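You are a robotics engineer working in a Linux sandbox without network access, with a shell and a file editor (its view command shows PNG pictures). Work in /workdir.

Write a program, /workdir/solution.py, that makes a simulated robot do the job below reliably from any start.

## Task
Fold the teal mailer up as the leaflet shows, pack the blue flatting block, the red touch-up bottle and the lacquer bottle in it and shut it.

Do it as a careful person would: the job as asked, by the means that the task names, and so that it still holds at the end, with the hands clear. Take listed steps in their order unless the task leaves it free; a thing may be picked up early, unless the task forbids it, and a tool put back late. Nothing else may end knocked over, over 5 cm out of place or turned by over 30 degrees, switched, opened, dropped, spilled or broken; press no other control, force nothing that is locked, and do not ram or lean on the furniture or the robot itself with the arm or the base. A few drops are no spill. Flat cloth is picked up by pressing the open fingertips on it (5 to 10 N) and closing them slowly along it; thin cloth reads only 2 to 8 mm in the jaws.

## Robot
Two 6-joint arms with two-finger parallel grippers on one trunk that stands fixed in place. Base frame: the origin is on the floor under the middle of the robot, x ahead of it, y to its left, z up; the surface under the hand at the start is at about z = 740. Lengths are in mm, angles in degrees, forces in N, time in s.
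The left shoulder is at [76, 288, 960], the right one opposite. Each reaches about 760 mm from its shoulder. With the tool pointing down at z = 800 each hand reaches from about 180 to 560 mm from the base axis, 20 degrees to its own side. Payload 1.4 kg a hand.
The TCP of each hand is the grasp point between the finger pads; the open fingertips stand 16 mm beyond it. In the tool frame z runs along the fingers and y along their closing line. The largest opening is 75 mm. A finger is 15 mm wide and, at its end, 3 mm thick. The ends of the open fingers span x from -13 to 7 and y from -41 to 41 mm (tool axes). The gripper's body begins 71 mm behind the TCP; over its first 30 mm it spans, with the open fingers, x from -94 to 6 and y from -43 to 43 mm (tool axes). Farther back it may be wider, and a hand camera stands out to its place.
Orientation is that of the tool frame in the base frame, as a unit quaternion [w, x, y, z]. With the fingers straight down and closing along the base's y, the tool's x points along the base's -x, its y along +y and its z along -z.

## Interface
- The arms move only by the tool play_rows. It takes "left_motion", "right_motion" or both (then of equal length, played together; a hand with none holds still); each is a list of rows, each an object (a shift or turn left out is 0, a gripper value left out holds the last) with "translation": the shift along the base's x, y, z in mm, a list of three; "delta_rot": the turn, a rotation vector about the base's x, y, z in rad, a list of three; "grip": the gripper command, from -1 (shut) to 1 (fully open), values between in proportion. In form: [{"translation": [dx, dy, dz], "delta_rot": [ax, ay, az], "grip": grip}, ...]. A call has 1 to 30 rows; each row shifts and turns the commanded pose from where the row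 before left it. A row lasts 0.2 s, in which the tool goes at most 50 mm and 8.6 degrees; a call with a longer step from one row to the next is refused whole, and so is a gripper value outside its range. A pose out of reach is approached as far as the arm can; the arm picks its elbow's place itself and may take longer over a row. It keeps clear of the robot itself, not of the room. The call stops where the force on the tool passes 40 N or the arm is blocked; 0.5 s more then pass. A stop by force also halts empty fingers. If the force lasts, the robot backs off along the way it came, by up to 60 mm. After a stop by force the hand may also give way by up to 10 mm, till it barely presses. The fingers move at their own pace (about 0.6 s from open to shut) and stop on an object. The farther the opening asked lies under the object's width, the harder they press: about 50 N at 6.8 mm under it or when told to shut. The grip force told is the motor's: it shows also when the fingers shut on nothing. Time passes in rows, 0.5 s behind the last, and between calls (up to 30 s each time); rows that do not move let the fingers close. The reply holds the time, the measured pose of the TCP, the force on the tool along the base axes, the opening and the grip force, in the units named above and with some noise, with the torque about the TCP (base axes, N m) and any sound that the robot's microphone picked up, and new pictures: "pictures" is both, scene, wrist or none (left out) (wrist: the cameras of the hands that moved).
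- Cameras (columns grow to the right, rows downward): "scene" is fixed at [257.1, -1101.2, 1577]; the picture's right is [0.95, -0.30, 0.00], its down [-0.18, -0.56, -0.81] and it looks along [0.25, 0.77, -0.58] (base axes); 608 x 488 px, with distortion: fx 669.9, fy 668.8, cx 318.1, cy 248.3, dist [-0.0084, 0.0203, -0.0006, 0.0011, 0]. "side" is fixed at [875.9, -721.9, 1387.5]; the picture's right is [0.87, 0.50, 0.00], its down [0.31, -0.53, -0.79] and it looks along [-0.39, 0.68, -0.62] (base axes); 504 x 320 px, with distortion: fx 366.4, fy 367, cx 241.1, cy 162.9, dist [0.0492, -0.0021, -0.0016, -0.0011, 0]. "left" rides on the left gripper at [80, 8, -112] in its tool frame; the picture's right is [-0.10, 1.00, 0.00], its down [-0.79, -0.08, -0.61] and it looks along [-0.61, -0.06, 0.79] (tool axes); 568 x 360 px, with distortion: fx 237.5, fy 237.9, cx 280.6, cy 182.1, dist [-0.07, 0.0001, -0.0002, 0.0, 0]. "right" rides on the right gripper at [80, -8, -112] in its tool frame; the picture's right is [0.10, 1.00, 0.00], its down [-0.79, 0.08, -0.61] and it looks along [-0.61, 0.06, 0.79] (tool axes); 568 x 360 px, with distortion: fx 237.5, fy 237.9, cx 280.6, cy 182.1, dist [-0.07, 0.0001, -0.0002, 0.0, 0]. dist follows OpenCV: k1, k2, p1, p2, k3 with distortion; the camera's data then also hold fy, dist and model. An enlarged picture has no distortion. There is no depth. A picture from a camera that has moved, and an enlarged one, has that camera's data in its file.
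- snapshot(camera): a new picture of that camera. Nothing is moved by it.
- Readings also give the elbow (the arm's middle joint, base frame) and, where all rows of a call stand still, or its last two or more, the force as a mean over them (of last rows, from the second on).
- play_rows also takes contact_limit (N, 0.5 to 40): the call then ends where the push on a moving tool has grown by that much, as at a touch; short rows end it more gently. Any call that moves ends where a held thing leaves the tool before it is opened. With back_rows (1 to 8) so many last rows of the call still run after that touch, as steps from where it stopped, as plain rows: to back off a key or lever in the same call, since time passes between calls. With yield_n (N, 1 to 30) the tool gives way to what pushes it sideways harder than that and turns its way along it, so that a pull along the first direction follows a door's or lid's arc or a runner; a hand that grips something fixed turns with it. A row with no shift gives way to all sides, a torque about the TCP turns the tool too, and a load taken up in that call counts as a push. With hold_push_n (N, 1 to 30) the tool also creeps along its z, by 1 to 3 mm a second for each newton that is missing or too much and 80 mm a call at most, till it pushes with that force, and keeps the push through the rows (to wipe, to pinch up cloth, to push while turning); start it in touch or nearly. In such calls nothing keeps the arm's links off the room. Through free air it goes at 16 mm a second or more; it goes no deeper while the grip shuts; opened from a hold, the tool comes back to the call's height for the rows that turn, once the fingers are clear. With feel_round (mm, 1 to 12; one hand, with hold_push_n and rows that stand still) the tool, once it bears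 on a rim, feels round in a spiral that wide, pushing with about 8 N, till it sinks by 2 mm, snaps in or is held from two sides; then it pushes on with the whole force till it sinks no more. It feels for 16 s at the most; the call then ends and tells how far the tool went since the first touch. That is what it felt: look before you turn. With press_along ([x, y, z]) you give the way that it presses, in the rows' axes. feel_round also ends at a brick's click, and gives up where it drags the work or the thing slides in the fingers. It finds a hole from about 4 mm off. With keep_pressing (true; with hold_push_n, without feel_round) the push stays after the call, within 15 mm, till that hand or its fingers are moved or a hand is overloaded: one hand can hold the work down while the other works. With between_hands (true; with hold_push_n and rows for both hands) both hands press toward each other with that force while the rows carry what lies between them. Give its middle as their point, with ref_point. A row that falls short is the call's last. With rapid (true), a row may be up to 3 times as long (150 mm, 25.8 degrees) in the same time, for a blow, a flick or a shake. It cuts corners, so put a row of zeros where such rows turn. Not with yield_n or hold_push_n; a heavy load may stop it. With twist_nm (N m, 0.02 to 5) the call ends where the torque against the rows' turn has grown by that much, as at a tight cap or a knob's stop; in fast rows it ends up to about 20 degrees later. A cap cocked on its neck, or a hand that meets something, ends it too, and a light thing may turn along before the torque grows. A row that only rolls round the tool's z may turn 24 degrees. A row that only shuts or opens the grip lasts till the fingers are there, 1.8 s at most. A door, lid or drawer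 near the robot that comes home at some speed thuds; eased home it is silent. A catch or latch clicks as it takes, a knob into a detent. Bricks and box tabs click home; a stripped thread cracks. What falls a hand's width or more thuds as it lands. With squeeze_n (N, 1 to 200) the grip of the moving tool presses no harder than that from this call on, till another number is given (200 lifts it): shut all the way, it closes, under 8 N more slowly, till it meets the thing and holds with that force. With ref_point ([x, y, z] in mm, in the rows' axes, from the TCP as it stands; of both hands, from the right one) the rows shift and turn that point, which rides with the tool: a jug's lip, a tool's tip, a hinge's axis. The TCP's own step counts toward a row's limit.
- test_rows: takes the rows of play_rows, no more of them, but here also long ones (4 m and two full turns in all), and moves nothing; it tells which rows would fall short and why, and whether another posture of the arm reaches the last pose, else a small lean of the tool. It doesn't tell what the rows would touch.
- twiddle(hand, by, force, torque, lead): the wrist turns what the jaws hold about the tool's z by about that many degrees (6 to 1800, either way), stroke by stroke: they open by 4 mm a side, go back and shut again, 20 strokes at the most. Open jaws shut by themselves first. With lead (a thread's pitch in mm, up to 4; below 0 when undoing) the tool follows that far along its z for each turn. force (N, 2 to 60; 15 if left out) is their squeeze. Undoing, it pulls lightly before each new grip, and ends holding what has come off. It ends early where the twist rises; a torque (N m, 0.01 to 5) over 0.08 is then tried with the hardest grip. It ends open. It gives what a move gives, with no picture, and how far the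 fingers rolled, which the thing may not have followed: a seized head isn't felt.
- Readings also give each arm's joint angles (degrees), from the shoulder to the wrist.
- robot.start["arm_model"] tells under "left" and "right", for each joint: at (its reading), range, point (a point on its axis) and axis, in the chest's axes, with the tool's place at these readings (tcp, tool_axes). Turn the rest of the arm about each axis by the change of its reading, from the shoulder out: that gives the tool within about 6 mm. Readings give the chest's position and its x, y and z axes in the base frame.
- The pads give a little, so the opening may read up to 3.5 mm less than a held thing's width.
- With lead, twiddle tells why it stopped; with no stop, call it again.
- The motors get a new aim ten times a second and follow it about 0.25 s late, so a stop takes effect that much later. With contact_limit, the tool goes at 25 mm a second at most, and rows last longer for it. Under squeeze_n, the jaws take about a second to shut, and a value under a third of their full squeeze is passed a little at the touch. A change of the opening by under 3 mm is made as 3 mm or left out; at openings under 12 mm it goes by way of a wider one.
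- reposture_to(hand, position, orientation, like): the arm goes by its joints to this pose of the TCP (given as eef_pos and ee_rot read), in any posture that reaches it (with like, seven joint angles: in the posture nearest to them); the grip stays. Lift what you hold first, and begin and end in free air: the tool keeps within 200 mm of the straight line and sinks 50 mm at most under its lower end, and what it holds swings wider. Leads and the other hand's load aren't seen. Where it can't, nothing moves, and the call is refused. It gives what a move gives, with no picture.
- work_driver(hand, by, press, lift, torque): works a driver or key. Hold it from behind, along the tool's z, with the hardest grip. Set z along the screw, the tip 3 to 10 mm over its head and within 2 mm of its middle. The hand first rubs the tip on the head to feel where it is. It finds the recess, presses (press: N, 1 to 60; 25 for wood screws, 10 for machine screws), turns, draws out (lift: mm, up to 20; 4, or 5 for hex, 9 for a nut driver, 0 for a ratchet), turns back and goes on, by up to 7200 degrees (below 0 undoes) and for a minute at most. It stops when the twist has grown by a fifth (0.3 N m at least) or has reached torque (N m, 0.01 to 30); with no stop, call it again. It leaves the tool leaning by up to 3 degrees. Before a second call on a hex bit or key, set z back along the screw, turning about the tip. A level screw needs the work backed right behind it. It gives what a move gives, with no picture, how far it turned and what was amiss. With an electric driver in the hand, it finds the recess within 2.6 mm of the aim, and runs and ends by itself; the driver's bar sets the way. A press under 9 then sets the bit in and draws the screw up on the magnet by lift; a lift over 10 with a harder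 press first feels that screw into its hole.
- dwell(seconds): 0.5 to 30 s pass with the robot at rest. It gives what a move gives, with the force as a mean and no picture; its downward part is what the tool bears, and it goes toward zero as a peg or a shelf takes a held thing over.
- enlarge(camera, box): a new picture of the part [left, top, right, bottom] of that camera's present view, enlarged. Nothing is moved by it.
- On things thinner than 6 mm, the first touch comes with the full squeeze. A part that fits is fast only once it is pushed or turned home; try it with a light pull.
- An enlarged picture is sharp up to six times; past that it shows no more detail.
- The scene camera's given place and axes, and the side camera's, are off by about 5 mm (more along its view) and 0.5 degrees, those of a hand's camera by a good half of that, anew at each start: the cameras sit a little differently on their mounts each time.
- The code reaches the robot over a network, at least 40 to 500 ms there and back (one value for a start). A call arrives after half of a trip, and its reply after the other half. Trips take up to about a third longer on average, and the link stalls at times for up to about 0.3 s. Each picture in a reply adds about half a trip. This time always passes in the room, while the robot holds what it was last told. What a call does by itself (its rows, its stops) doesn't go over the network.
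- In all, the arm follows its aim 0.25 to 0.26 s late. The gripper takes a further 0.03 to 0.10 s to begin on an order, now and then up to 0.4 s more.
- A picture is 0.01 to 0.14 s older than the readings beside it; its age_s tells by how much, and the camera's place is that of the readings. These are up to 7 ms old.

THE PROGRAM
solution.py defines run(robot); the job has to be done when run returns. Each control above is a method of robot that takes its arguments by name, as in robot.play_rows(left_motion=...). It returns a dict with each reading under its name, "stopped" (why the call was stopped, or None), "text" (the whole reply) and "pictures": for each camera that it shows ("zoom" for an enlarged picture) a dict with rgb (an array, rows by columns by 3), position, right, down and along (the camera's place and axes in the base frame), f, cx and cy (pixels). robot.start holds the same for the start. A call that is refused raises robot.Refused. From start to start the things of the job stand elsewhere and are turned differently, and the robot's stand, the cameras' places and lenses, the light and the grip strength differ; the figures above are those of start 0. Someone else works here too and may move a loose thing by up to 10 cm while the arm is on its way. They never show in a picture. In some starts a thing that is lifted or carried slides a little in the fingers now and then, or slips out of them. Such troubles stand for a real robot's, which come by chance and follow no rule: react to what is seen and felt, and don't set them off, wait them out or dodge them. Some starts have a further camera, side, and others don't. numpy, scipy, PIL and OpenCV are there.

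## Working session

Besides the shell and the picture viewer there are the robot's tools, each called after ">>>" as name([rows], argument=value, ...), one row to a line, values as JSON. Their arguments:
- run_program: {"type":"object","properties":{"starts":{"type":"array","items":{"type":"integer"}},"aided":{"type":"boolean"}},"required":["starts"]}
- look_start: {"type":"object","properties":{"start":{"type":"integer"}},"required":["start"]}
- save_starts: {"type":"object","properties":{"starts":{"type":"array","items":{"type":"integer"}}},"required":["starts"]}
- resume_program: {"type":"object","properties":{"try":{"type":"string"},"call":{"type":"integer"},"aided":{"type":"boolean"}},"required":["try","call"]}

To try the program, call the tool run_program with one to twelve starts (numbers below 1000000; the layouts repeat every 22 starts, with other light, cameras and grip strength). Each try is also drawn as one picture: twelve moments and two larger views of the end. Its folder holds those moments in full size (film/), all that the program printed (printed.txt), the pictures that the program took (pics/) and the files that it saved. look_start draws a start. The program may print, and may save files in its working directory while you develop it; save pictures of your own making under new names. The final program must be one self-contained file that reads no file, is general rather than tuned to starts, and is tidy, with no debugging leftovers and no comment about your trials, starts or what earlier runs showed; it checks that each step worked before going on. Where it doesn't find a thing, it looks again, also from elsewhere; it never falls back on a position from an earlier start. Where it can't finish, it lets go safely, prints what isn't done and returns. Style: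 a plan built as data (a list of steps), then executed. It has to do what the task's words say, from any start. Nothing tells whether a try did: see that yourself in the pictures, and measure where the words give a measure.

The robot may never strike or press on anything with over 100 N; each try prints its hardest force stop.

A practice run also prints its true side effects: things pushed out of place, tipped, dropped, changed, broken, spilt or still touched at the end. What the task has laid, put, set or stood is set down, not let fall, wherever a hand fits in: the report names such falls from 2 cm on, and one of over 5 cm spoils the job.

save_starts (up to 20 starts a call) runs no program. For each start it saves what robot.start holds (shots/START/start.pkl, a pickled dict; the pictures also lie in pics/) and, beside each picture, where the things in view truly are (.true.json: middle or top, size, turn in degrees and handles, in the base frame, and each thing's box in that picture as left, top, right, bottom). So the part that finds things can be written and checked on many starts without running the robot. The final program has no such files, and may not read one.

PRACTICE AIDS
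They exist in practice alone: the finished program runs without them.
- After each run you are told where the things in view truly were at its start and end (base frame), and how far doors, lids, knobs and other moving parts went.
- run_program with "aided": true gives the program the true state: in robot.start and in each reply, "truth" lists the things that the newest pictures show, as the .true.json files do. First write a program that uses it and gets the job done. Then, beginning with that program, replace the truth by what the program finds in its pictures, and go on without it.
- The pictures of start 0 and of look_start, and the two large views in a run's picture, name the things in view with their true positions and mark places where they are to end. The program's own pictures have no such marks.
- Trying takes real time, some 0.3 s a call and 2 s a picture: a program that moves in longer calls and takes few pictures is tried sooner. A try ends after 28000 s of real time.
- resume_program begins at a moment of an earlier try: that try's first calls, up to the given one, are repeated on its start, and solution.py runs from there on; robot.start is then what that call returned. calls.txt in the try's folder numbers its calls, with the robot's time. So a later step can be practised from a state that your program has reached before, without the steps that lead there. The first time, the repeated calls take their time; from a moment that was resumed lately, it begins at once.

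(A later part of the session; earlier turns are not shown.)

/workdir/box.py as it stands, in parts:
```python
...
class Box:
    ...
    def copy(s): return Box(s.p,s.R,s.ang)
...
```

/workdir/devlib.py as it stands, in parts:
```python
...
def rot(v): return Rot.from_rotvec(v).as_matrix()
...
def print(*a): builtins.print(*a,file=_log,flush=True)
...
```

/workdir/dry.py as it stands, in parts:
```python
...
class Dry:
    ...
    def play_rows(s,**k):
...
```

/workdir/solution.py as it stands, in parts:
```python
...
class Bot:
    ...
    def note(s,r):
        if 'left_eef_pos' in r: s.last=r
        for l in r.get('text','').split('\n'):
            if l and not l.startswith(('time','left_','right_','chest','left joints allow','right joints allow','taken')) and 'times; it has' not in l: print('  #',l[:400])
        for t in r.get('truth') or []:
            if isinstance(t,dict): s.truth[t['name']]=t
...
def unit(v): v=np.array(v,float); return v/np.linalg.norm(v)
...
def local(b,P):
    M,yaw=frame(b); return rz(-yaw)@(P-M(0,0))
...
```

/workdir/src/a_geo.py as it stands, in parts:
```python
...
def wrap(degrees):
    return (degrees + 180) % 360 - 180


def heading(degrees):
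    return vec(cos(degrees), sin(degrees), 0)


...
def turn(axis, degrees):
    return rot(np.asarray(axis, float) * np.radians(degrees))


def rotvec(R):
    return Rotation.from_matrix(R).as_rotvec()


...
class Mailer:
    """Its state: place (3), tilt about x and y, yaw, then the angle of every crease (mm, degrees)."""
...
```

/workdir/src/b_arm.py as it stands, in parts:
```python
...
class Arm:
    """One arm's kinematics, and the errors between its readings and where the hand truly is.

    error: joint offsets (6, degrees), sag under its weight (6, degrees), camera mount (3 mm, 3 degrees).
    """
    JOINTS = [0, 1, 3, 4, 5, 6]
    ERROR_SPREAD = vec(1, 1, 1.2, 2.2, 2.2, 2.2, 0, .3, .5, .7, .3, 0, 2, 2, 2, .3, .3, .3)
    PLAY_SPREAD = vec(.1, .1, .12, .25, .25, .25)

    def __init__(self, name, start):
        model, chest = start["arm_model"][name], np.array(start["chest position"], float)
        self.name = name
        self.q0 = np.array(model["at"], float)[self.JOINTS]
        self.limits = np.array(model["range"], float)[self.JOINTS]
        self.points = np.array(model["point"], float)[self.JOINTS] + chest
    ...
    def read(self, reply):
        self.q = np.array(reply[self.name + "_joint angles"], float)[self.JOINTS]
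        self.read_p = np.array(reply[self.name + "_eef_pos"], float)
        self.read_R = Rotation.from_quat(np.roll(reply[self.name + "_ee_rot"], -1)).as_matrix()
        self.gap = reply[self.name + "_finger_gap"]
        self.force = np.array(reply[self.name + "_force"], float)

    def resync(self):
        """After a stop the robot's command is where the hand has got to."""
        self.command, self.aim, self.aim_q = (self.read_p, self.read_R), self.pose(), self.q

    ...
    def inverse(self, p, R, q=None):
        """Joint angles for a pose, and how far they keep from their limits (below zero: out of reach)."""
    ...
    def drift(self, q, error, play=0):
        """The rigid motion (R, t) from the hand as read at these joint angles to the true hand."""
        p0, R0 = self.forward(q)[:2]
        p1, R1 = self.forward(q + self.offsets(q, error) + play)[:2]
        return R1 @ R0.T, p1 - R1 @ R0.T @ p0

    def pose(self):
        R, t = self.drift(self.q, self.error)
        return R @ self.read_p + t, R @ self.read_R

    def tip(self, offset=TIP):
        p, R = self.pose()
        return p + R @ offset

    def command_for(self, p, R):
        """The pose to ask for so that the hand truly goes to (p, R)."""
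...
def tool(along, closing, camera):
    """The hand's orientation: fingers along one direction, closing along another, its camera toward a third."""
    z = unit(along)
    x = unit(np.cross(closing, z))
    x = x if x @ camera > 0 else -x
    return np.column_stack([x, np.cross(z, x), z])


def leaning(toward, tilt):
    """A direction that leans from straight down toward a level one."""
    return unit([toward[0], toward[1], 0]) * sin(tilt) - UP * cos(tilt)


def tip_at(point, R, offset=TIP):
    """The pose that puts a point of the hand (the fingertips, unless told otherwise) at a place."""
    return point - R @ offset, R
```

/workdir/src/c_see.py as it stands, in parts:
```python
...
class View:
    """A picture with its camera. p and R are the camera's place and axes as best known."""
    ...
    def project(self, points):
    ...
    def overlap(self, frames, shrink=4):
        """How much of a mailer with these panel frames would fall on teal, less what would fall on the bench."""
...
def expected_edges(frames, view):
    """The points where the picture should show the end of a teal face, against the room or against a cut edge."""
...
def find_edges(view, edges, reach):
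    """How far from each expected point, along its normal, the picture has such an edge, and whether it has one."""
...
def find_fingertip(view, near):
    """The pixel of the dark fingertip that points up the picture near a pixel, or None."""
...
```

```bash
cd /workdir/src && cat > d_fit.py <<'E'
class Estimate:
    """What is known about the arms' errors, the fixed cameras and the mailer, refined with every picture."""
    PART = {"left": slice(0, 18), "right": slice(18, 36), "scene": slice(36, 42), "side": slice(42, 48),
            "left play": slice(48, 54), "right play": slice(54, 60), "mailer": slice(60, 60 + len(Mailer.KEYS))}
    EDGE_NOISE = 2.0

    def __init__(self, arms):
        self.arms = arms
        self.x = np.zeros(self.PART["mailer"].stop)
        fixed = vec(6, 6, 6, 0.5, 0.5, 0.5)
        self.cov = np.diag(np.r_[Arm.ERROR_SPREAD, Arm.ERROR_SPREAD, fixed, fixed, np.zeros(len(self.x) - 48)] ** 2)
        self.random = np.random.default_rng(0)

    @property
    def mailer(self):
        return Mailer(self.x[self.PART["mailer"]])

    def index(self, key):
        return self.PART["mailer"].start + Mailer.KEYS.index(key)

    def spread(self, key):
        return np.sqrt(self.cov[self.index(key), self.index(key)])

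    def forget(self, indices, spread):
        self.cov[indices, :] = self.cov[:, indices] = 0
        self.cov[indices, indices] = np.square(spread)

    def expect(self, key, value=None, spread=0.0):
        """Take a new guess for one of the mailer's values."""
        if value is not None:
            self.x[self.index(key)] = value
        self.forget([self.index(key)], spread)

    def loosen(self, keys, spread):
        for key in keys:
            self.cov[self.index(key), self.index(key)] += spread ** 2

    def trust_cameras(self):
        self.forget(np.arange(48), 0)

    def place(self, view, x=None):
        x = self.x if x is None else x
        error = x[self.PART[view.name]]
        if view.arm:
            R, t = view.arm.drift(view.q, error, x[self.PART[view.name + " play"]])
            view.p = R @ (view.given_p + view.tool_R @ error[12:15]) + t
            view.R = R @ rot(view.tool_R @ np.radians(error[15:])) @ view.given_R
        else:
            view.p, view.R = view.given_p + error[:3], rot(np.radians(error[3:])) @ view.given_R
        return view

    def camera_motion(self, view):
        """How the camera shifts and turns with each value."""
        motion = np.zeros((6, len(self.x)))
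        self.place(view)
        p, R = view.p, view.R
        for part in [view.name] + [view.name + " play"] * bool(view.arm):
            for i in range(self.PART[part].start, self.PART[part].stop):
                if self.cov[i, i] > 0:
                    self.place(view, self.x + 0.1 * np.eye(len(self.x))[i])
                    motion[:, i] = np.r_[view.p - p, rotvec(view.R @ R.T)] / 0.1
        self.place(view)
        return motion

    def slopes(self, view, motion, mailer, frames, P, normal, panel):
        """How each edge point moves along its normal in the picture with each value."""
        pixel = view.project(P)
        G = np.stack([((view.project(P + 0.1 * axis) - pixel) * normal).sum(1) / 0.1 for axis in np.eye(3)], 1)
        J = -np.hstack([G, np.cross(P - view.p, G)]) @ motion
        columns = [G, np.radians(np.cross(P - mailer.p, G))]
        for k, name in enumerate(CREASES):
            (R, p), (_, point, axis, _) = frames[name], PANELS[name]
            columns.append((np.radians((np.cross(R @ axis, P - p - R @ point) * G).sum(1)) * HANGS_ON[panel, k])[:, None])
        J[:, self.PART["mailer"]] = np.hstack(columns)
        return J

    def root(self):
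        values, vectors = np.linalg.eigh(self.cov)
        return vectors[:, values > 1e-9] * np.sqrt(values[values > 1e-9])

    def search(self, views, motions, root, tries):
        """A rough fit by the areas of teal, for when the guess may be far off."""
        places = [(view.p, view.R) for view in views]

        def score(z):
            change = root @ z
            frames, total = Mailer((self.x + change)[self.PART["mailer"]]).frames(), 0.0
            for view, motion, (p, R) in zip(views, motions, places):
                twist = motion @ change
                view.p, view.R = p + twist[:3], rot(twist[3:]) @ R
                total += view.overlap(frames)
            return total - 0.5 * z @ z

        best = np.zeros(root.shape[1])
        for width in (1.2, 0.8, 0.5, 0.35, 0.25, 0.15, 0.1):
            guesses = np.vstack([best, best + width * self.random.standard_normal((tries, len(best)))])
            top = guesses[np.argsort([-score(z) for z in guesses])[:5]]
            best = max([top[0], top.mean(0)], key=score)
        return best

    def fit(self, views, tries=0):
        """Bring the estimate into line with these pictures. Gives the share of expected edges found in each."""
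        for hand in HANDS:
            self.x[self.PART[hand + " play"]] = 0
            self.forget(np.arange(len(self.x))[self.PART[hand + " play"]], Arm.PLAY_SPREAD)
        motions = [self.camera_motion(view) for view in views]
        root, x0 = self.root(), self.x.copy()
        z = self.search(views, motions, root, tries) if tries else np.zeros(root.shape[1])
        for width in np.array([1, 0.7, 0.45, 0.3, 0.2, 0.1, 0.05, 0]) * (1.0 if tries else 2.5):
            self.x = x0 + root @ z
            mailer = self.mailer
            frames, rows, misses, reaches, shares = mailer.frames(), [], [], [], []
            for view, motion in zip(views, motions):
                edges = expected_edges(frames, self.place(view))
                J = self.slopes(view, motion, mailer, frames, edges["P"], edges["normal"], edges["panel"]) @ root
                reach = np.clip(width * np.linalg.norm(J, axis=1), 0, 32) + 3
                miss, found = find_edges(view, edges, reach)
                rows.append(J[found]), misses.append(miss[found]), reaches.append(reach[found])
                shares.append(found.sum() / (len(found) + 1))
            J, miss, reach = np.vstack(rows), np.concatenate(misses), np.concatenate(reaches)
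            step = np.zeros(len(z))
            for soft in (1, 0.5, 0.35, 0.35):
                weight = 1 / (1 + ((miss - J @ step) / (soft * reach)) ** 2) ** 2 / (self.EDGE_NOISE * reach / 3) ** 2
                information = np.eye(len(z)) + J.T @ (J * weight[:, None])
                step = np.linalg.solve(information, J.T @ (weight * miss) - z)
            z = z + step
        self.x, self.cov = x0 + root @ z, root @ np.linalg.solve(information, root.T)
        self.share_errors()
        for view in views:
            self.place(view)
        return shares

    def fit_fingertips(self, view):
        """The fingertips in a hand's own picture tell how its camera sits on the mount."""
        points = view.arm.read_p + np.array([[5.7, s * (view.gap / 2 + 2), 16] for s in (-1, 1)]) @ view.tool_R.T
        mount = np.arange(12, 18) + self.PART[view.name].start

        def pixels(error):
            view.p = view.given_p + view.tool_R @ error[:3]
            view.R = rot(view.tool_R @ np.radians(error[3:])) @ view.given_R
            return view.project(points)

        expected = pixels(self.x[mount])
        seen = [find_fingertip(view, pixel) for pixel in expected]
        if all(pixel is not None for pixel in seen):
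            J = np.zeros((4, len(self.x)))
            J[:, mount] = np.column_stack([(pixels(self.x[mount] + 0.1 * e) - expected).ravel() / 0.1 for e in np.eye(6)])
            miss, noise = (seen - expected).ravel(), J @ self.cov @ J.T + 1.5 ** 2 * np.eye(4)
            if miss @ np.linalg.solve(noise, miss) < 20:
                gain = self.cov @ J.T @ np.linalg.inv(noise)
                self.x, self.cov = self.x + gain @ miss, self.cov - gain @ J @ self.cov
        self.share_errors()

    def share_errors(self):
        for hand in HANDS:
            self.arms[hand].error = self.x[self.PART[hand]].copy()


E
cat > e_rig.py <<'E'
# ---------------------------------------------------------------- moving and looking

class Rig:
    """The robot, moved in true poses."""

    def __init__(self, robot):
        self.robot = robot
        self.arms = {hand: Arm(hand, robot.start) for hand in HANDS}
        self.known = Estimate(self.arms)
        self.fixed = {name: View(name, picture) for name, picture in robot.start["pictures"].items() if name not in HANDS}
        self.stopped = None

    @property
    def mailer(self):
        return self.known.mailer

    def take(self, reply):
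        for arm in self.arms.values():
            if arm.name + "_eef_pos" in reply:
                arm.read(reply)
        return reply

    def line(self, hand, poses, step=35.0, swing=7.0):
        """Poses a row apart, on straight lines from the hand's present aim through the given ones."""
        (p, R), path = self.arms[hand].aim, []
        for p_next, R_next in poses:
            change = rotvec(R_next @ R.T)
            n = int(np.ceil(max(np.linalg.norm(p_next - p) / step, np.degrees(np.linalg.norm(change)) / swing, 0.5)))
            path += [(p + (p_next - p) * t, rot(change * t) @ R) for t in np.arange(1, n + 1) / n]
            p, R = p_next, R_next
        return path

    def play(self, paths, gaps=None, **options):
        """Run paths {hand: poses}, together. gaps {hand: opening, or one for each pose}. False if it was cut short."""
        n = max(len(path) for path in paths.values())
        rows = {}
        for hand, path in paths.items():
            arm, gap = self.arms[hand], (gaps or {}).get(hand)
            p, R = arm.command
            rows[hand] = []
            for i in range(n):
                k = (i * len(path)) // n
                p_next, R_next = arm.command_for(*path[k])
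                shift, change = p_next - p, rotvec(R_next @ R.T)
                shift *= min(1, 48 / (np.linalg.norm(shift) + 1e-9))
                change *= min(1, 0.147 / (np.linalg.norm(change) + 1e-9))
                row = {"translation": shift.tolist(), "delta_rot": change.tolist()}
                if gap is not None:
                    row["grip"] = float(np.clip((gap if np.isscalar(gap) else gap[k]) / 37.5 - 1, -1, 1))
                rows[hand].append(row)
                p, R = p + shift, rot(change) @ R
            arm.command, arm.aim = (p, R), path[-1]
        for first in range(0, n, 30):
            try:
                reply = self.take(self.robot.play_rows(**{h + "_motion": r[first:first + 30] for h, r in rows.items()}, **options))
                self.stopped = reply["stopped"] or ("out of reach" if "out of reach" in reply["text"] else None)
            except self.robot.Refused as refusal:
                self.stopped = str(refusal)
            if self.stopped:
                for hand in paths:
                    self.arms[hand].resync()
                return False
        return True

    def move(self, hand, *poses, gap=None, step=35.0, swing=7.0, **options):
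        return self.play({hand: self.line(hand, poses, step, swing)}, {hand: gap}, **options)

    def shift(self, hand, by, **options):
        p, R = self.arms[hand].aim
        return self.move(hand, (p + by, R), **options)

    def grip(self, hand, gap, **options):
        return self.play({hand: [self.arms[hand].aim] * 2}, {hand: gap}, **options)

    def wait(self, seconds):
        self.take(self.robot.dwell(seconds=seconds))

    def picture(self, name, around=None, half=300.0):
        if name in HANDS:
            reply = self.take(self.robot.snapshot(camera=name))
            return self.known.place(View(name, reply["pictures"][name], self.arms[name]))
        if around is None:
            return self.known.place(View(name, self.take(self.robot.snapshot(camera=name))["pictures"][name]))
        camera = self.known.place(self.fixed[name])
        size = camera.size / 2 * min(1, 2 * half * camera.f[0] / np.linalg.norm(around - camera.p) / camera.size[0])
        middle = np.clip(camera.project(around), size, camera.size - size)
        box = [int(round(value)) for value in np.r_[middle - size, middle + size]]
        return self.known.place(View(name, self.take(self.robot.enlarge(camera=name, box=box))["pictures"]["zoom"]))

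    def look(self, *cameras, tries=0):
        """Fit the mailer to new pictures. The arms' errors may change with it, and their aims are kept true."""
        before = {hand: arm.drift(arm.aim_q, arm.error) for hand, arm in self.arms.items()}
        views = [self.picture(name, self.mailer.at(0, 30, 40)) for name in cameras]
        self.shares = self.known.fit(views, tries)
        for hand, arm in self.arms.items():
            (R0, t0), (R1, t1), (p, R) = before[hand], arm.drift(arm.aim_q, arm.error), arm.aim
            arm.aim = (R1 @ R0.T @ (p - t0) + t1, R1 @ R0.T @ R)
        return views


E
cd .. && cat > tmp/cal3.py <<'E'
import pickle,sys,time
exec(''.join(open(f'/workdir/src/{n}.py').read() for n in('a_geo','b_arm','c_see','d_fit')))
np.set_printoptions(precision=1,suppress=True,linewidth=200)
start,out=pickle.load(open(f'runs/{sys.argv[1]}/cal.pkl','rb'))
t=[t for t in start['truth'] if t['name']=='teal mailer'][0]
arms={h:Arm(h,start) for h in HANDS}; E=Estimate(arms)
for k,v,s in(('x',t['centre'][0]+5,8),('y',t['centre'][1]-5,8),('z',740,0),('yaw',t['yaw']+1.5,2)): E.expect(k,v,s)
print(E.fit([View(n,p) for n,p in start['pictures'].items() if n not in HANDS]),E.mailer.state[:6],t['centre'],t['yaw'])
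use=[0,11,16,19,21]
for h in HANDS:
    O=[r for hh,c,r in out if hh==h]
    for n,i in enumerate(use+[1,5,9,13,15,18,20]):
        r=O[i]; arms[h].read(r); v=View(h,r['pictures'][h],arms[h]); t0=time.time()
        if n<len(use): E.fit_fingertips(v)
        before=arms[h].pose()[0]; sh=E.fit([v],tries=80 if n<2 else 0)
        R,tt=arms[h].drift(arms[h].q,arms[h].error,E.x[E.PART[h+' play']]); after=R@arms[h].read_p+tt
        print(h,i,round(sh[0],2),'jump',after-before,'%.1fs'%(time.time()-t0))
    print(arms[h].error,E.mailer.state[:6])
E
python tmp/cal3.py 024_start14;  python tmp/cal3.py 024_start8
```

```text
[np.float64(0.7842227378190255), np.float64(0.49075975359342916)] [456.6  64.1 740.    0.    0.  -79.1] [458.0, 70.0, 741.0] -79.0
left 0 0.79 jump [ 1.1 -5.5 -3.9] 0.4s
left 11 0.91 jump [ 1.   2.6 -0.3] 0.4s
left 16 0.82 jump [-1.8  0.3 -2. ] 0.1s
left 19 0.77 jump [-0.1  1.   0.5] 0.1s
left 21 0.79 jump [-0.7 -1.4  1.3] 0.1s
left 1 0.68 jump [ 0.5  1.5 -0.1] 0.1s
left 5 0.73 jump [-0.7 -0.2 -0.7] 0.1s
left 9 0.7 jump [-0.2  1.1 -1. ] 0.1s
left 13 0.7 jump [ 0.6  0.1 -0.1] 0.1s
left 15 0.77 jump [-0.2  0.8 -0.5] 0.1s
left 18 0.61 jump [-0.8 -0.5 -0.9] 0.1s
left 20 0.69 jump [-0.4 -0.3  0.6] 0.1s
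[-0.3 -0.1  0.5 -0.9 -1.5 -2.7  0.  -0.  -0.1  0.5  0.1 -0.  -1.9 -3.3  3.9 -0.1 -0.   0.2] [457.3  69.1 740.    0.    0.  -79.4]
right 0 0.77 jump [ -9.9 -23.1 -23.1] 0.4s
right 11 0.04 jump [2.  1.8 1.5] 0.4s
right 16 0.07 jump [2.9 1.7 1.2] 0.1s
right 19 0.0 jump [0. 0. 0.] 0.1s
right 21 0.0 jump [0. 0. 0.] 0.1s
right 1 0.74 jump [-3.3 -0.8 -3.7] 0.1s
right 5 0.04 jump [ 0.1 -0.5  0.1] 0.1s
right 9 0.04 jump [ 0.1 -0.1  0.1] 0.1s
right 13 0.6 jump [-0.7 -0.2  1.1] 0.1s
right 15 0.03 jump [ 0.1 -0.4  0.2] 0.1s
right 18 0.47 jump [-0.5  1.3  3.5] 0.1s
right 20 0.01 jump [-0.   0.1  0. ] 0.2s
[-0.   2.6 -0.1  3.8  3.5 -1.5 -0.   0.3 -0.2 -0.4 -0.1 -0.   1.2 -0.9  0.9  0.2  0.3  0. ] [457.6  69.8 740.    0.    0.  -79.4]
[np.float64(0.6142506142506142), np.float64(0.6486486486486487)] [444.6  20.4 740.    0.    0.  161.4] [442.0, 18.0, 741.0] 162.0
left 0 0.8 jump [ 2.5  5.4 -1. ] 0.4s
left 11 0.84 jump [-3.2  2.  -3.1] 0.4s
left 16 0.72 jump [-0.4  1.  -1.5] 0.1s
left 19 0.76 jump [ 0.1 -0.3  0.2] 0.1s
left 21 0.63 jump [-1.5 -1.1  0.6] 0.1s
left 1 0.54 jump [-0.2  0.5  0.7] 0.1s
left 5 0.71 jump [-0.5 -0.2  0.1] 0.1s
left 9 0.6 jump [-0.1  0.3 -0.4] 0.1s
left 13 0.61 jump [-0.3 -0.8 -0.4] 0.1s
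left 15 0.73 jump [-0.5  0.5 -1.6] 0.1s
left 18 0.56 jump [-0.8 -0.5 -0.1] 0.1s
left 20 0.55 jump [0.3 0.1 1. ] 0.1s
[-0.7  0.2  0.2  0.4 -0.6 -0.5  0.   0.   0.3 -0.  -0.   0.  -3.8 -1.6 -2.3 -0.  -0.3  0. ] [438.7  19.8 740.    0.   -0.  161.7]
right 0 0.69 jump [ -2.8 -18.3  -3.1] 0.4s
right 11 0.62 jump [-2.5 -1.5 -4.7] 0.3s
right 16 0.58 jump [-0.6 -3.3 -2.9] 0.1s
right 19 0.6 jump [ 0.7 -0.9 -0.3] 0.1s
right 21 0.52 jump [-2.4  1.4  1.5] 0.1s
right 1 0.51 jump [ 0.9 -0.4  2.1] 0.1s
right 5 0.68 jump [0.  0.3 0.2] 0.1s
right 9 0.68 jump [1.6 0.1 1. ] 0.1s
right 13 0.61 jump [ 0.1 -0.8 -0.9] 0.1s
right 15 0.74 jump [ 0.2 -0.8 -0.1] 0.1s
right 18 0.57 jump [-0.4  0.3  0.4] 0.1s
right 20 0.46 jump [-0.2  1.   0.9] 0.1s
[-1.5  1.  -1.2  4.6  0.3 -2.1  0.   0.1  0.7  0.3 -0.1  0.  -1.1  1.8  4.4 -0.   0.  -0.1] [432.3  13.1 740.    0.    0.  160.7]
```

```bash
cd /workdir && cat > tmp/q.py <<'E'
import pickle,numpy as np
start,out=pickle.load(open('runs/024_start14/cal.pkl','rb'))
O=[r for hh,c,r in out if hh=='right']
for i in(0,1,11,16): print(i,O[i]['right_joint angles'],O[i]['right_eef_pos'],O[i]['pictures']['right']['age_s'],[l for l in O[i]['text'].split('\n') if not l.startswith(('left_','right_','chest','time'))][:3])
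E
python tmp/q.py; sed -i 's/^use=.*/use=eval(sys.argv[2])/' tmp/cal3.py; python tmp/cal3.py 024_start14 [2,12,16,20,22] | grep -v ^left
```

```text
0 [38.2, 65.4, 0.0, 27.2, 81.2, 89.6, 38.1] [434.4, 31.5, 876.7] 0.034 ['right hand out of reach, approached as far as the arm can: row 13 (row 13: joint 4 at its end (1 is at the shoulder); short by 24.0 mm and 0.0 degrees)', "right joints allow a turn about the tool's z of: [80.0, 0.0]"]
1 [38.4, 69.2, 0.0, 24.8, 77.0, 89.6, 38.7] [448.7, 45.1, 853.9] 0.019 ['right hand out of reach, approached as far as the arm can: row 1 (row 1: joint 4 at its end (1 is at the shoulder); short by 19.0 mm and 2.0 degrees)', "right joints allow a turn about the tool's z of: [80.0, 0.0]"]
11 [48.1, 38.2, 0.0, 92.9, 16.8, 101.9, 11.4] [411.9, 53.1, 826.7] 0.028 ["right joints allow a turn about the tool's z of: [110.0, -130.0]"]
16 [52.9, 42.8, 0.0, 90.2, 19.5, 101.2, -74.6] [429.6, 65.8, 821.7] 0.016 ["right joints allow a turn about the tool's z of: [200.0, -40.0]"]
[np.float64(0.7842227378190255), np.float64(0.49075975359342916)] [456.6  64.1 740.    0.    0.  -79.1] [458.0, 70.0, 741.0] -79.0
[-0.3  0.1  0.4 -0.8 -1.5 -2.7 -0.  -0.  -0.   0.3  0.1 -0.  -1.5 -3.2  3.8 -0.  -0.1  0.2] [456.9  69.  740.    0.   -0.  -79.4]
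right 2 0.78 jump [ -0.6 -16.6 -11.1] 0.4s
right 12 0.74 jump [2.4 3.1 1.6] 0.4s
right 16 0.69 jump [-1.1 -3.1 -4.3] 0.1s
right 20 0.54 jump [ 1.7 -0.1  1.7] 0.1s
right 22 0.58 jump [0.6 0.8 2.1] 0.1s
right 1 0.04 jump [-0.1  1.1 -0.4] 0.1s
right 5 0.81 jump [-1.1 -0.2 -1.6] 0.1s
right 9 0.73 jump [ 1.4  0.3 -0.5] 0.1s
right 13 0.09 jump [ 0.1 -0.5  0.1] 0.1s
right 15 0.61 jump [ 0.7 -0.1  1.9] 0.1s
right 18 0.01 jump [0.1 0.1 0.1] 0.2s
right 20 0.55 jump [1.  0.1 0.8] 0.2s
[-0.3  2.7 -3.7  4.2  3.  -1.7  0.   0.2 -0.1  0.8  0.   0.   2.1 -1.   1.4  0.1 -0.1 -0.1] [457.1  70.3 740.    0.   -0.  -79.4]
```

```bash
cd /workdir
sed -i 's/ERROR_SPREAD = vec(1, 1, 1.2, 2.2, 2.2, 2.2, 0, .3, .5, .7, .3, 0, 2, 2, 2, .3, .3, .3)/ERROR_SPREAD = vec(1.2, 1.8, 2.2, 3, 3, 3, 0, .3, .5, .7, .3, 0, 2.2, 2.2, 2.2, .3, .3, .3)/' src/b_arm.py
cat > src/f_steps.py <<'E'
# ---------------------------------------------------------------- steps
TOWARD_ROBOT = vec(-1, 0, 0)


def rest_pose(hand):
    return vec(290, 330 * OUTWARD[hand], 960), tool(-UP, vec(0, 1, 0), TOWARD_ROBOT)


def reaching(arm, point, tilt, roll=0):
    """Fingers leaning away from the arm's base, the camera on the near side unless rolled."""
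    out = unit([*(point - arm.base)[:2], 0])
    return tool(leaning(out, tilt), np.cross(UP, out), -out - UP) @ turn(UP, roll * OUTWARD[arm.name])


def watching(arm, target, distance, tilt, roll):
    """A pose from which the hand's camera looks at a target."""
    R = reaching(arm, target, tilt, roll)
    return target - R @ (vec(80, 0, -112) + distance * vec(-0.61, 0, 0.79)), R


def rest(rig, *hands):
    hands = hands or HANDS
    paths = {}
    for hand in hands:
        p, R = rig.arms[hand].aim
        paths[hand] = rig.line(hand, [(vec(p[0], p[1], max(p[2], 880)), R), rest_pose(hand)])
    rig.play(paths)


def calibrate(rig, first):
    for hand in HANDS:
        arm, count = rig.arms[hand], 0
        rest(rig, OTHER[hand])
        for tilt, roll in ((0, 0), (20, 0), (15, 70), (35, 60), (15, -60)):
            for distance in (260, 320, 380, 440):
                p, R = watching(arm, rig.mailer.at(0, 40), distance, tilt, roll)
                if p[2] > TABLE + 85 and arm.inverse(p, R)[1] > 8:
                    rig.move(hand, (p, R), gap=75)
                    if first and count < 3:
                        rig.known.fit_fingertips(rig.picture(hand))
                    rig.look(hand, tries=80 if first and count < 3 else 0)
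                    note(hand, tilt, roll, distance, rig.shares, arm.error[:6], arm.error[12:15], rig.mailer.state[[0, 1, 5]])
                    count += 1
                    break
    rest(rig)


def press_down(rig, points, axes):
    """Shut fingertips onto the card."""
    for height, step in ((45, 35), (10, 20), (-7, 4)):
        rig.play({h: rig.line(h, [tip_at(points[h] + UP * height, axes[h])], step) for h in points}, dict.fromkeys(points, 0))


def slide(rig, goal, goal_yaw):
    for _ in range(4):
        m = rig.mailer
        change = wrap(goal_yaw - m["yaw"])
        note("slide", m.state[[0, 1, 5]])
        if abs(change) < 6 and np.linalg.norm((goal - m.p)[:2]) < 15:
            return
        change = np.clip(change, -60, 60)
        arms = {h: 92 * heading(90 * OUTWARD[h] - change / 2) for h in HANDS}
        axes = {h: reaching(rig.arms[h], goal + arms[h], 25) for h in HANDS}
        press_down(rig, {h: m.p + arms[h] for h in HANDS}, axes)
        n = int(max(abs(change) / 5, np.linalg.norm(goal - m.p) / 10, 2))
        ends = {h: [m.p + (goal - m.p) * t + turn(UP, change * t) @ arms[h] for t in np.arange(1, n + 1) / n] for h in HANDS}
        rig.play({h: [tip_at(P - 7 * UP, axes[h]) for P in ends[h]] for h in HANDS})
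        for _ in range(2):
            lag = {h: (ends[h][-1] - rig.arms[h].tip()) * [1, 1, 0] for h in HANDS}
            note("lag", lag)
            rig.play({h: rig.line(h, [(rig.arms[h].aim[0] + lag[h], axes[h])], 10) for h in HANDS})
        rig.play({h: rig.line(h, [(rig.arms[h].pose()[0] + 8 * UP, axes[h]), (rig.arms[h].pose()[0] + 90 * UP, axes[h])]) for h in HANDS})
        for key, value, spread in (("x", goal[0], 20), ("y", goal[1], 20), ("yaw", m["yaw"] + change, 10)):
            rig.known.expect(key, value, spread)
        rig.look("left", "right", "scene", tries=60)


def lower_tip(R, gap):
    """The inner corner of the lower fingertip, in the tool's axes."""
    return vec(0, -np.sign(R[2, 1]) * gap / 2, 16)


def front_hand(m):
    return "left" if m.v[1] < 0 else "right"


def wall_grip(m, hand, u, angle, camera, lean=0, height=32):
    """The pose that holds the front wall by its faces."""
    up = -m.v * cos(angle) + m.R[:, 2] * sin(angle)
    R = tool(-up * cos(lean) + m.u * sin(lean), np.cross(up, m.u), camera)
    return tip_at(m.at(u, -49, CARD / 2) + up * height, R)


def raise_front(rig):
    m = rig.mailer
    hand, holder, gap = front_hand(m), OTHER[front_hand(m)], 42
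    u = -28 * np.sign(m.u[0])
    arm = rig.arms[hand]

    def finger(v, w, tilt):
        R = tool(leaning(m.v, tilt), m.v, TOWARD_ROBOT)
        return tip_at(m.at(u, v, w), R, lower_tip(R, gap))

    def show(tag):
        note(tag, m.local(arm.tip(lower_tip(arm.aim[1], gap))), "holder", m.local(rig.arms[holder].tip()), arm.force)

    R = tool(leaning(-m.v, 48), m.v, TOWARD_ROBOT)
    rig.play({holder: rig.line(holder, [tip_at(m.at(u, 22, 60), R)]), hand: rig.line(hand, [finger(-124, 40, 14)])}, {holder: 0, hand: gap})
    rig.move(holder, tip_at(m.at(u, 22, 12), R))
    rig.move(holder, tip_at(m.at(u, 18, -20), R), step=5)
    rig.move(hand, finger(-124, 9, 14))
    rig.move(hand, finger(-124, -5, 14), step=3.5)
    show("down")
    rig.move(hand, finger(-114 + 28, -3, 14), step=5)
    show("edge")
    rig.play({hand: [finger(-49 - 65 * cos(t) + 26 - t / 4, 65 * sin(t) + 1, 14) for t in (0, 2, 4, 6, 9, 12, 16, 20, 24, 28, 32, 36, 40)]})
    show("40")
    peek(rig, hand)

    def against(angle, radius=44):
        return finger(-49 - radius * cos(angle) - 1.5 * sin(angle), 1.5 + radius * sin(angle) - 1.5 * cos(angle), np.interp(angle, [60, 138], [14, 40]))

    rig.move(hand, *[against(t) for t in (60, 75, 90)], step=10)
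    show("90")
    peek(rig, hand)
    rig.move(hand, *[against(t) for t in (105, 120, 138)], step=10)
    show("138")
    for _ in range(2):
        rig.shift(hand, 0.8 * (against(136)[0] - arm.pose()[0]), step=6)
        show("more")
    peek(rig, hand, "scene")
    rig.wait(25)
    rig.move(hand, *[against(t) for t in (120, 100, 80, 65)], step=12)
    peek(rig, hand)
    rig.shift(holder, 30 * UP)
    rig.shift(holder, 70 * UP + 60 * m.v)
    rig.known.expect("front", 82, 8)
    rig.known.loosen(["x", "y"], 6), rig.known.loosen(["yaw"], 3)
    rig.look(hand, holder)
    m = rig.mailer
    rig.move(hand, wall_grip(m, hand, u, 88, TOWARD_ROBOT), step=12)
    rig.grip(hand, 0)
    note("pinch", arm.gap, rig.mailer.state[[0, 1, 5, 6]])
    rig.pinch = u


def raise_back(rig):
    m = rig.mailer
    holder, hand, u = front_hand(m), OTHER[front_hand(m)], rig.pinch
    arm = rig.arms[hand]

    def finger(v, w, tilt=62):
        return tip_at(m.at(u, v, w), tool(leaning(-m.v, tilt), m.v, TOWARD_ROBOT))

    def against(angle, radius=50, tilt=62):
        return finger(49 + radius * cos(angle) + 4 * sin(angle), 1.5 + radius * sin(angle) - 4 * cos(angle), tilt)

    def show(tag):
        note(tag, m.local(arm.tip()), "holder", m.local(rig.arms[holder].tip()), arm.force)

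    rig.move(hand, finger(300, 80), finger(295, 14), gap=0)
    rig.move(holder, *[wall_grip(m, holder, u, t, TOWARD_ROBOT) for t in (75, 62, 52)], swing=4)
    peek(rig, "scene", hand)
    rig.move(hand, finger(235, 14), step=15)
    rig.move(holder, *[wall_grip(m, holder, u, t, TOWARD_ROBOT) for t in (62, 75, 88)], swing=4)
    rig.move(hand, finger(215, 40), against(22, 160), against(38, 150), against(45, 100), against(52), step=15)
    show("52")
    peek(rig, "scene")
    rig.move(hand, *[against(t) for t in (70, 90)], step=10)
    show("90")
    rig.move(hand, *[against(t) for t in (105, 120, 138)], step=8)
    show("138")
    peek(rig, "scene", holder)
    for _ in range(2):
        goal = against(136)[0] + (rig.arms[holder].pose()[0] - rig.arms[holder].aim[0]) * [1, 1, 0]
        rig.shift(hand, 0.8 * (goal - arm.pose()[0]), step=6)
        show("more")
    peek(rig, "scene", holder)
    rig.wait(25)
    rig.move(hand, *[against(t) for t in (120, 100, 80, 60)], finger(200, 40), step=15)
    peek(rig, "scene", hand, holder)


E
cat > src/z_dev.py <<'E'
# ---------------------------------------------------------------- DEV ONLY
import os, pickle, traceback
np.set_printoptions(precision=1, suppress=True, linewidth=220, legacy='1.25')
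_log = open('log.txt', 'w'); TRUTH = {}
def _fmt(x):
    if isinstance(x, (float, np.floating)): return '%.2f' % x if abs(x) < 2 else '%.1f' % x
    if isinstance(x, (list, tuple)): return '[' + ' '.join(_fmt(y) for y in x) + ']'
    if isinstance(x, dict): return '{' + ' '.join(f'{k}:{_fmt(v)}' for k, v in x.items()) + '}'
    return ' '.join(str(x).split())
def note(*a): print(*[_fmt(x) for x in a], file=_log, flush=True)
def _short(n):
    n = n[12:].replace(' wall top', ' top').replace(' wall', '').replace('lid wing', 'wing').replace(' flap', ''); return n
class Spy:
    def __init__(s, robot, n=0): s.r = robot; s.n = n; s.start = robot.start; s.Refused = robot.Refused; s.fresh = {}; s.note(robot.start)
    def note(s, r):
        for l in r.get('text', '').split('\n'):
            if l and not l.startswith(('time', 'left_', 'right_', 'chest', 'left joints allow', 'right joints allow', 'taken', 'mean')) and 'times; it has' not in l: note('  #', s.n, l[:260])
        for t in r.get('truth') or []:
            if isinstance(t, dict): TRUTH[t['name']] = s.fresh[t['name']] = t
    def __getattr__(s, name):
        def call(**k):
            s.n += 1
            try: r = getattr(s.r, name)(**k)
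            except s.Refused as e: note('  # REFUSED', s.n, str(e)[:260]); raise
            s.note(r); return r
        return call
def _abbr(n): return ''.join(w[0] for w in n.split()).upper() if ' ' in n else n
def truth_line(rig):
    f = rig.robot.fresh; m = f.get('teal mailer')
    return ('%s y%s t%s ' % (m['centre'], m['yaw'], m['tilt']) if m else '') + ' '.join('%s=%.0f' % (_abbr(_short(n)), t['now']) for n, t in sorted(f.items()) if 'now' in t and abs(t['now']) > 1.5)
def _save(rig, v, overlay):
    k = 1.0 if v.size[0] > 560 else 1.2
    im = cv2.resize(v.image[..., ::-1].clip(0, 255).astype(np.uint8), None, fx=k, fy=k)
    if overlay:
        e = expected_edges(rig.mailer.frames(), v); d, ok = find_edges(v, e, 3)
        for p, o in zip(e['pixel'], ok): cv2.circle(im, (round(k * p[0]), round(k * p[1])), 1, (0, 255, 255) if o else (0, 0, 255), -1)
    cv2.imwrite('v%03d_%s.jpg' % (rig.robot.n, v.name), im)
def _keep(rig, views, before=None):
    arms = rig.arms
    pickle.dump(dict(views=views, x=before or (rig.known.x, rig.known.cov), truth=dict(rig.robot.fresh), arms=arms), open('k%03d.pkl' % rig.robot.n, 'wb'))
def peek(rig, *cams, half=230.):
    rig.robot.fresh = {}
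    for c in cams: _save(rig, rig.picture(c, rig.mailer.at(0, 20, 50), half), False)
    note('   peek', rig.robot.n, truth_line(rig))
_look = Rig.look
def _dev_look(rig, *cams, **k):
    rig.robot.fresh = {}; views = _look(rig, *cams, **k); m = rig.mailer
    if getattr(rig, 'loud', 0):
        for v in views: _save(rig, v, True)
        note('   look', rig.robot.n, rig.shares, m.state[:6], ' '.join('%s=%.0f' % (_abbr(n), m[n]) for n in CREASES if abs(m[n]) > 1.5), '| true', truth_line(rig))
    return views
Rig.look = _dev_look
def _dump(rig, name):
    r, rig.robot = rig.robot, None
    import copyreg, io
    class P(pickle.Pickler):
        def reducer_override(s, o):
            if type(o) in (Rig, Arm, Estimate, View, Mailer): return (object.__new__, (object,)) if 0 else (dict, (), None, None, iter([('__cls__', type(o).__name__)] + list(vars(o).items())))
            return NotImplemented
    P(open(name, 'wb')).dump((rig, r.n, TRUTH)); rig.robot = r
def _revive(o, seen):
    if id(o) in seen: return seen[id(o)]
    if isinstance(o, dict):
        if '__cls__' in o:
            x = seen[id(o)] = object.__new__(globals()[o['__cls__']]); vars(x).update({k: _revive(v, seen) for k, v in o.items() if k != '__cls__'}); return x
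        x = seen[id(o)] = {}; x.update({k: _revive(v, seen) for k, v in o.items()}); return x
    if isinstance(o, list): return [_revive(v, seen) for v in o]
    return o
def run(robot):
    first = 0
    if RESUME:
        first = RESUME[1]; d, n, t = pickle.load(open('../%s/ck%d.pkl' % RESUME, 'rb')); rig = _revive(d, {}); TRUTH.update(t); rig.robot = Spy(robot, n)
    else: rig = Rig(Spy(robot))
    plan = dev_plan()
    try:
        for i, (step, *args) in list(enumerate(plan))[first:LAST]:
            note('== step', i, step.__name__, args, 'call', rig.robot.n); _dump(rig, 'ck%d.pkl' % i); step(rig, *args)
        note('== end', i + 1, 'call', rig.robot.n); _dump(rig, 'ck%d.pkl' % (i + 1))
    except Exception: note(traceback.format_exc()[-900:])
E
cat > src/y_exp.py <<'E'
def aided_start(rig):
    t = TRUTH['teal mailer']
    for k, v, s in (('x', t['centre'][0], 5), ('y', t['centre'][1], 5), ('z', 740, 0), ('yaw', t['yaw'], 1)): rig.known.expect(k, v, s)
    rest(rig); rig.look('scene')
def aided_move(rig, name, hand, to):
    t = TRUTH[name]; P = vec(*t['centre']); arm = rig.arms[hand]; to = vec(*to, P[2])
    R = reaching(arm, P, 15)
    if 'block' in name: R = tool(-UP, heading(t['yaw'] + 90), TOWARD_ROBOT)
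    rig.move(hand, (P + 80 * UP, R), gap=75); rig.move(hand, (P + 12 * UP, R), step=15); rig.grip(hand, 0, squeeze_n=20)
    rig.move(hand, (P + 30 * UP, R), (to + 30 * UP, R)); rig.move(hand, (to + 10 * UP, R), step=6); rig.grip(hand, 75, squeeze_n=200); rig.shift(hand, 90 * UP)
def trust(rig): rig.known.trust_cameras(); rig.loud = 1
def dev_plan():
    return [(aided_start,), (calibrate, True), (aided_move, 'blue flatting block', 'right', (530, -390)), (aided_move, 'red touch-up bottle', 'left', (480, 400)),
            (trust,), (slide, vec(420, 20, 740), 180), (raise_front,), (raise_back,)]
E
cat > mk.sh <<'E'
#!/bin/bash
# mk.sh [last] [run step]
cd /workdir; { cat src/[a-z]_*.py; echo "LAST=${1:-None}"; if [ -n "$2" ]; then echo "RESUME=('$2',$3)"; else echo "RESUME=None"; fi; } > solution.py
python -m pyflakes solution.py 2>/dev/null | head; python -c "import ast;ast.parse(open('solution.py').read())"
[ -n "$2" ] && grep -h "== \(step\|end\) $3 " runs/$2/log.txt; true
E
chmod +x mk.sh; ./mk.sh 7; python -m pyflakes --version
```

```text
python3.13: No module named pyflakes
```

>>> run_program(starts=[8], aided=true)

```text
start 8: the program ran to its end; ended at 158 s after 109 calls; force stops 0; side effects: none; picture: runs/025_start8/film.png
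truly, at the start (base frame, mm): teal mailer middle [442.0, 18.0, 741.0], turned 162.0 degrees; blue flatting block middle [456.0, -307.0, 750.0], turned -114.0 degrees; teal mailer inside top [440.0, 15.0, 743.0], turned 162.0 degrees; red touch-up bottle middle [403.0, 218.0, 760.0], turned 129.0 degrees; lacquer bottle middle [560.0, 326.0, 760.0], turned -149.0 degrees; teal mailer right lid wing middle [298.0, -103.0, 741.0], turned to 0.0 degrees (shut 90.0, open 0.0); teal mailer right back ear middle [318.0, -25.0, 741.0], turned to 0.0 degrees (shut 90.0, open 0.0); teal mailer right front ear middle [368.0, 127.0, 741.0], turned to -0.0 degrees (shut 90.0, open 0.0); teal mailer lid middle [391.0, -135.0, 741.0], turned to -0.0 degrees (shut 90.0, open 0.0); teal mailer back wall middle [416.0, -59.0, 741.0], turned to -0.0 degrees (shut 90.0, open 0.0); teal mailer tuck flap middle [367.0, -207.0, 741.0], turned to -0.0 degrees (shut 90.0, open 0.0); teal mailer right wall top middle [295.0, 67.0, 741.0], turned to -0.0 degrees (shut 90.0, open 0.0); teal mailer right outer wall middle [329.0, 56.0, 741.0], turned to -0.0 degrees (shut 90.0, open 0.0); teal mailer right inner wall middle [262.0, 78.0, 741.0], turned to -0.0 degrees (shut 90.0, open 0.0); teal mailer front wall middle [467.0, 95.0, 741.0], turned to 0.0 degrees (shut 90.0, open 0.0); teal mailer left lid wing middle [484.0, -165.0, 741.0], turned to 0.0 degrees (shut 90.0, open 0.0)
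truly, at the end (base frame, mm): teal mailer middle [440.0, 31.0, 742.0], turned 174.0 degrees; blue flatting block middle [541.0, -392.0, 750.0], turned -115.0 degrees; teal mailer inside top [440.0, 27.0, 743.0], turned 174.0 degrees; red touch-up bottle middle [478.0, 411.0, 760.0], turned 129.0 degrees; lacquer bottle middle [560.0, 326.0, 760.0], turned -149.0 degrees; teal mailer front wall middle [448.0, 112.0, 742.0], turned to 0.4 degrees (shut 90.0, open 0.0); teal mailer back wall middle [433.0, -50.0, 742.0], turned to 0.0 degrees (shut 90.0, open 0.0); teal mailer right front ear middle [345.0, 120.0, 742.0], turned to 0.1 degrees (shut 90.0, open 0.0); teal mailer right back ear middle [329.0, -39.0, 742.0], turned to 0.2 degrees (shut 90.0, open 0.0); teal mailer lid middle [425.0, -130.0, 742.0], turned to -0.0 degrees (shut 90.0, open 0.0); teal mailer right outer wall middle [322.0, 42.0, 742.0], turned to 0.0 degrees (shut 90.0, open 0.0); teal mailer right lid wing middle [327.0, -120.0, 742.0], turned to 0.1 degrees (shut 90.0, open 0.0); teal mailer left front ear middle [551.0, 100.0, 742.0], turned to 0.1 degrees (shut 90.0, open 0.0); teal mailer right wall top middle [287.0, 46.0, 742.0], turned to -0.0 degrees (shut 90.0, open 0.0); teal mailer left back ear middle [536.0, -59.0, 742.0], turned to 0.2 degrees (shut 90.0, open 0.0); teal mailer left outer wall middle [558.0, 19.0, 742.0], turned to 0.0 degrees (shut 90.0, open 0.0)
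truly, parts that move: teal mailer right lid wing turns from 90 (shut) to 0 (open) degrees: 0 at the start, 0 to 0.2 on the way, 0.1 at the end; teal mailer right back ear turns from 90 (shut) to 0 (open) degrees: 0 at the start, 0 to 0.2 on the way, 0.2 at the end; teal mailer right front ear turns from 90 (shut) to 0 (open) degrees: -0 at the start, -0 to 0.1 on the way, 0.1 at the end; teal mailer lid turns from 90 (shut) to 0 (open) degrees: -0 at the start, -0 to 0.1 on the way, -0 at the end; teal mailer back wall turns from 90 (shut) to 0 (open) degrees: -0 at the start, -0 to 0.1 on the way, 0 at the end; teal mailer tuck flap turns from 90 (shut) to 0 (open) degrees: -0 at the start, -0 to -0 on the way, -0 at the end; teal mailer right wall top turns from 90 (shut) to 0 (open) degrees: -0 at the start, -0 to -0 on the way, -0 at the end; teal mailer right outer wall turns from 90 (shut) to 0 (open) degrees: -0 at the start, -0 to -0 on the way, 0 at the end
```

```bash
cd /workdir && cat runs/025*/log.txt; ls runs/025*/; tail -2 runs/025*/calls.txt
```

```text
== step 0 aided_start [] call 0
== step 1 calibrate [True] call 2
left 0 0 260 [0.57] [-1. 0.2 -0.2 0.4 -0.4 -0.8] [-3.9 -0.8 -2.3] [441.5 20.1 161.3]
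left 20 0 320 [0.69] [-0.8 0.1 0.1 0.4 -0.5 -0.8] [-4.5 -0.8 -2.3] [440.5 19.7 161.4]
left 15 70 320 [0.73] [-0.7 -0. 0.2 0.6 -0.6 -0.7] [-4.2 -0.8 -1.9] [439.6 20. 161.5]
left 35 60 380 [0.77] [-0.6 -0. 0.1 0.7 -0.6 -0.6] [-4.1 -0.8 -1.7] [439.1 19.7 161.6]
left 15 -60 320 [0.79] [-0.7 -0. 0.1 0.7 -0.6 -0.7] [-4. -0.7 -1.5] [439.1 20.2 161.5]
right 0 0 260 [0.49] [-1.3 2.4 -2.9 4.5 0.5 -2.3] [-0.5 1.1 2.4] [436.7 18.3 161.3]
right 20 0 320 [0.59] [-1.4 1.5 -1.2 4.1 0.4 -2.1] [-1.3 1.3 4.2] [433. 15.2 160.8]
right 15 70 320 [0.64] [-1.3 1.2 -1. 4.4 0.4 -2.1] [-1.5 1.3 5. ] [432.4 14.6 160.7]
right 35 60 380 [0.56] [-1.3 0.8 -0.5 4.4 0.4 -2. ] [-1.8 1.1 5.8] [431.1 13. 160.6]
right 15 -60 320 [0.65] [-1.3 0.7 -0.4 4.6 0.5 -2. ] [-2. 1.3 6.3] [430.8 12.9 160.6]
== step 2 aided_move [blue flatting block right [530 -390]] call 31
== step 3 aided_move [red touch-up bottle left [480 400]] call 38
== step 4 trust [] call 45
== step 5 slide [[420. 20. 740.] 180] call 45
slide [430.8 12.9 160.6]
lag {left:[-25.6 6.3 -0. ] right:[ 8.3 1.8 -0. ]}
lag {left:[ 0. 1.1 -0. ] right:[-4.5 -4.5 -0. ]}
look 55 [0.80 0.79 0.54] [433.1 24.4 740. -0. -0. 168.8]  | true [444.0, 30.0, 742.0] y170.0 t0
slide [433.1 24.4 168.8]
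lag {left:[-26.2 -0.2 -0. ] right:[ 3.4 -2.8 -0. ]}
lag {left:[-1.1 3.4 -0. ] right:[ 0.7 -2.3 -0. ]}
look 65 [0.82 0.78 0.56] [431. 24.5 740. -0. -0. 171.6]  | true [442.0, 30.0, 742.0] y173.0 t0
slide [431. 24.5 171.6]
lag {left:[-25.5 -1.5 -0. ] right:[ 0.8 -3.4 -0. ]}
lag {left:[-2.4 4.2 -0. ] right:[-0.1 -2.9 -0. ]}
look 75 [0.82 0.74 0.56] [429.6 24.3 740. -0. -0. 172.8]  | true [440.0, 30.0, 742.0] y174.0 t0
slide [429.6 24.3 172.8]
lag {left:[-22. -2. -0.] right:[ 0.8 -2.1 -0. ]}
lag {left:[-6.4 3. -0. ] right:[ 0.6 -1.7 -0. ]}
look 85 [0.83 0.72 0.54] [428.7 24.5 740. -0. -0. 173.5]  | true [439.0, 30.0, 742.0] y175.0 t0
== step 6 raise_front [] call 85
down [ 26.4 -124.6 0.9] holder [23.7 10.5 2.8] [0.9 0.3 3.6]
edge [ 27.4 -109.7 1.1] holder [23.6 10.5 2.8] [-0.8 5.6 4. ]
40 [ 28.7 -88.1 38.1] holder [23.6 10.4 2.8] [ 0.5 -0.2 -0.6]
peek 93 [440.0, 31.0, 741.0] y175.0 t0
90 [ 28.6 -51.5 44.5] holder [23.6 10.4 2.8] [ 1.6 -0.9 -0.9]
peek 95 [440.0, 31.0, 741.0] y175.0 t0
138 [ 27.5 -17.5 35.5] holder [23.6 10.3 2.8] [-2.3 0.7 0. ]
more [ 26.9 -18.5 34. ] holder [23.6 10.3 2.8] [-1.2 -0.2 0.9]
more [ 26.6 -18.2 33.8] holder [23.6 10.3 2.8] [ 0.4 -0.3 -0.6]
peek 100 [440.0, 31.0, 741.0] y175.0 t0
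peek 103 [440.0, 31.0, 741.0] y174.0 t0
look 107 [0.58 0.26] [429.5 24.4 740. -0. -0. 173.3] front=82 | true [440.0, 31.0, 742.0] y174.0 t0
pinch 0.00 [429.5 24.4 173.3 82. ]
== end 7 call 109
calls.txt
ck0.pkl
ck1.pkl
ck2.pkl
ck3.pkl
ck4.pkl
ck5.pkl
ck6.pkl
ck7.pkl
film
film.png
log.txt
pics
printed.txt
solution.py
v055_left.jpg
v055_right.jpg
v055_scene.jpg
v065_left.jpg
v065_right.jpg
v065_scene.jpg
v075_left.jpg
v075_right.jpg
v075_scene.jpg
v085_left.jpg
v085_right.jpg
v085_scene.jpg
v093_left.jpg
v095_left.jpg
v099_left.jpg
v100_scene.jpg
v103_left.jpg
v107_left.jpg
v107_right.jpg
108 156.2 s play_rows
109 157.6 s play_rows
```

```bash
cd /workdir && cat > src/y_exp2.py <<'E'
def edge_test(rig):
    m = rig.mailer
    hand, holder, gap = front_hand(m), OTHER[front_hand(m)], 42
    u = -28 * np.sign(m.u[0]); arm = rig.arms[hand]
    def finger(v, w, tilt):
        R = tool(leaning(m.v, tilt), m.v, TOWARD_ROBOT)
        return tip_at(m.at(u, v, w), R, lower_tip(R, gap))
    def show(tag, zoom=False):
        if zoom:
            r = rig.robot.enlarge(camera=hand, box=[270, 120, 365, 180]); cv2.imwrite('z%03d.jpg' % rig.robot.n, r['pictures']['zoom']['rgb'][..., ::-1])
        else: rig.robot.snapshot(camera=hand)
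        note(tag, rig.robot.n, m.local(arm.tip(lower_tip(arm.aim[1], gap))), arm.force, TRUTH['teal mailer front wall']['now'], TRUTH['teal mailer']['centre'])
    R = tool(leaning(-m.v, 48), m.v, TOWARD_ROBOT)
    rig.play({holder: rig.line(holder, [tip_at(m.at(u, 22, 60), R)]), hand: rig.line(hand, [finger(-124, 40, 14)])}, {holder: 0, hand: gap})
    rig.move(holder, tip_at(m.at(u, 22, 12), R))
    rig.move(holder, tip_at(m.at(u, 18, -20), R), step=5)
    for tilt, over in ((14, 28), (4, 28), (24, 28)):
        rig.move(hand, finger(-124, 25, tilt), finger(-124, 9, tilt))
        rig.move(hand, finger(-124, -5, tilt), step=3.5); show("down %d" % tilt, True)
        for o in (0, 12, over):
            rig.move(hand, finger(-114 + o, -3, tilt), step=5); show("edge", o == over)
        for w in (0, 3, 6, 9, 14):
            rig.move(hand, finger(-114 + over, w, tilt), step=1.5); show("lift %d" % w, w == 6)
        rig.move(hand, finger(-124, 25, tilt))
_plan0 = dev_plan
def dev_plan(): return _plan0()[:6] + [(edge_test,)]
E
./mk.sh 7 025_start8 6
```

```text
== step 6 raise_front [] call 85
```

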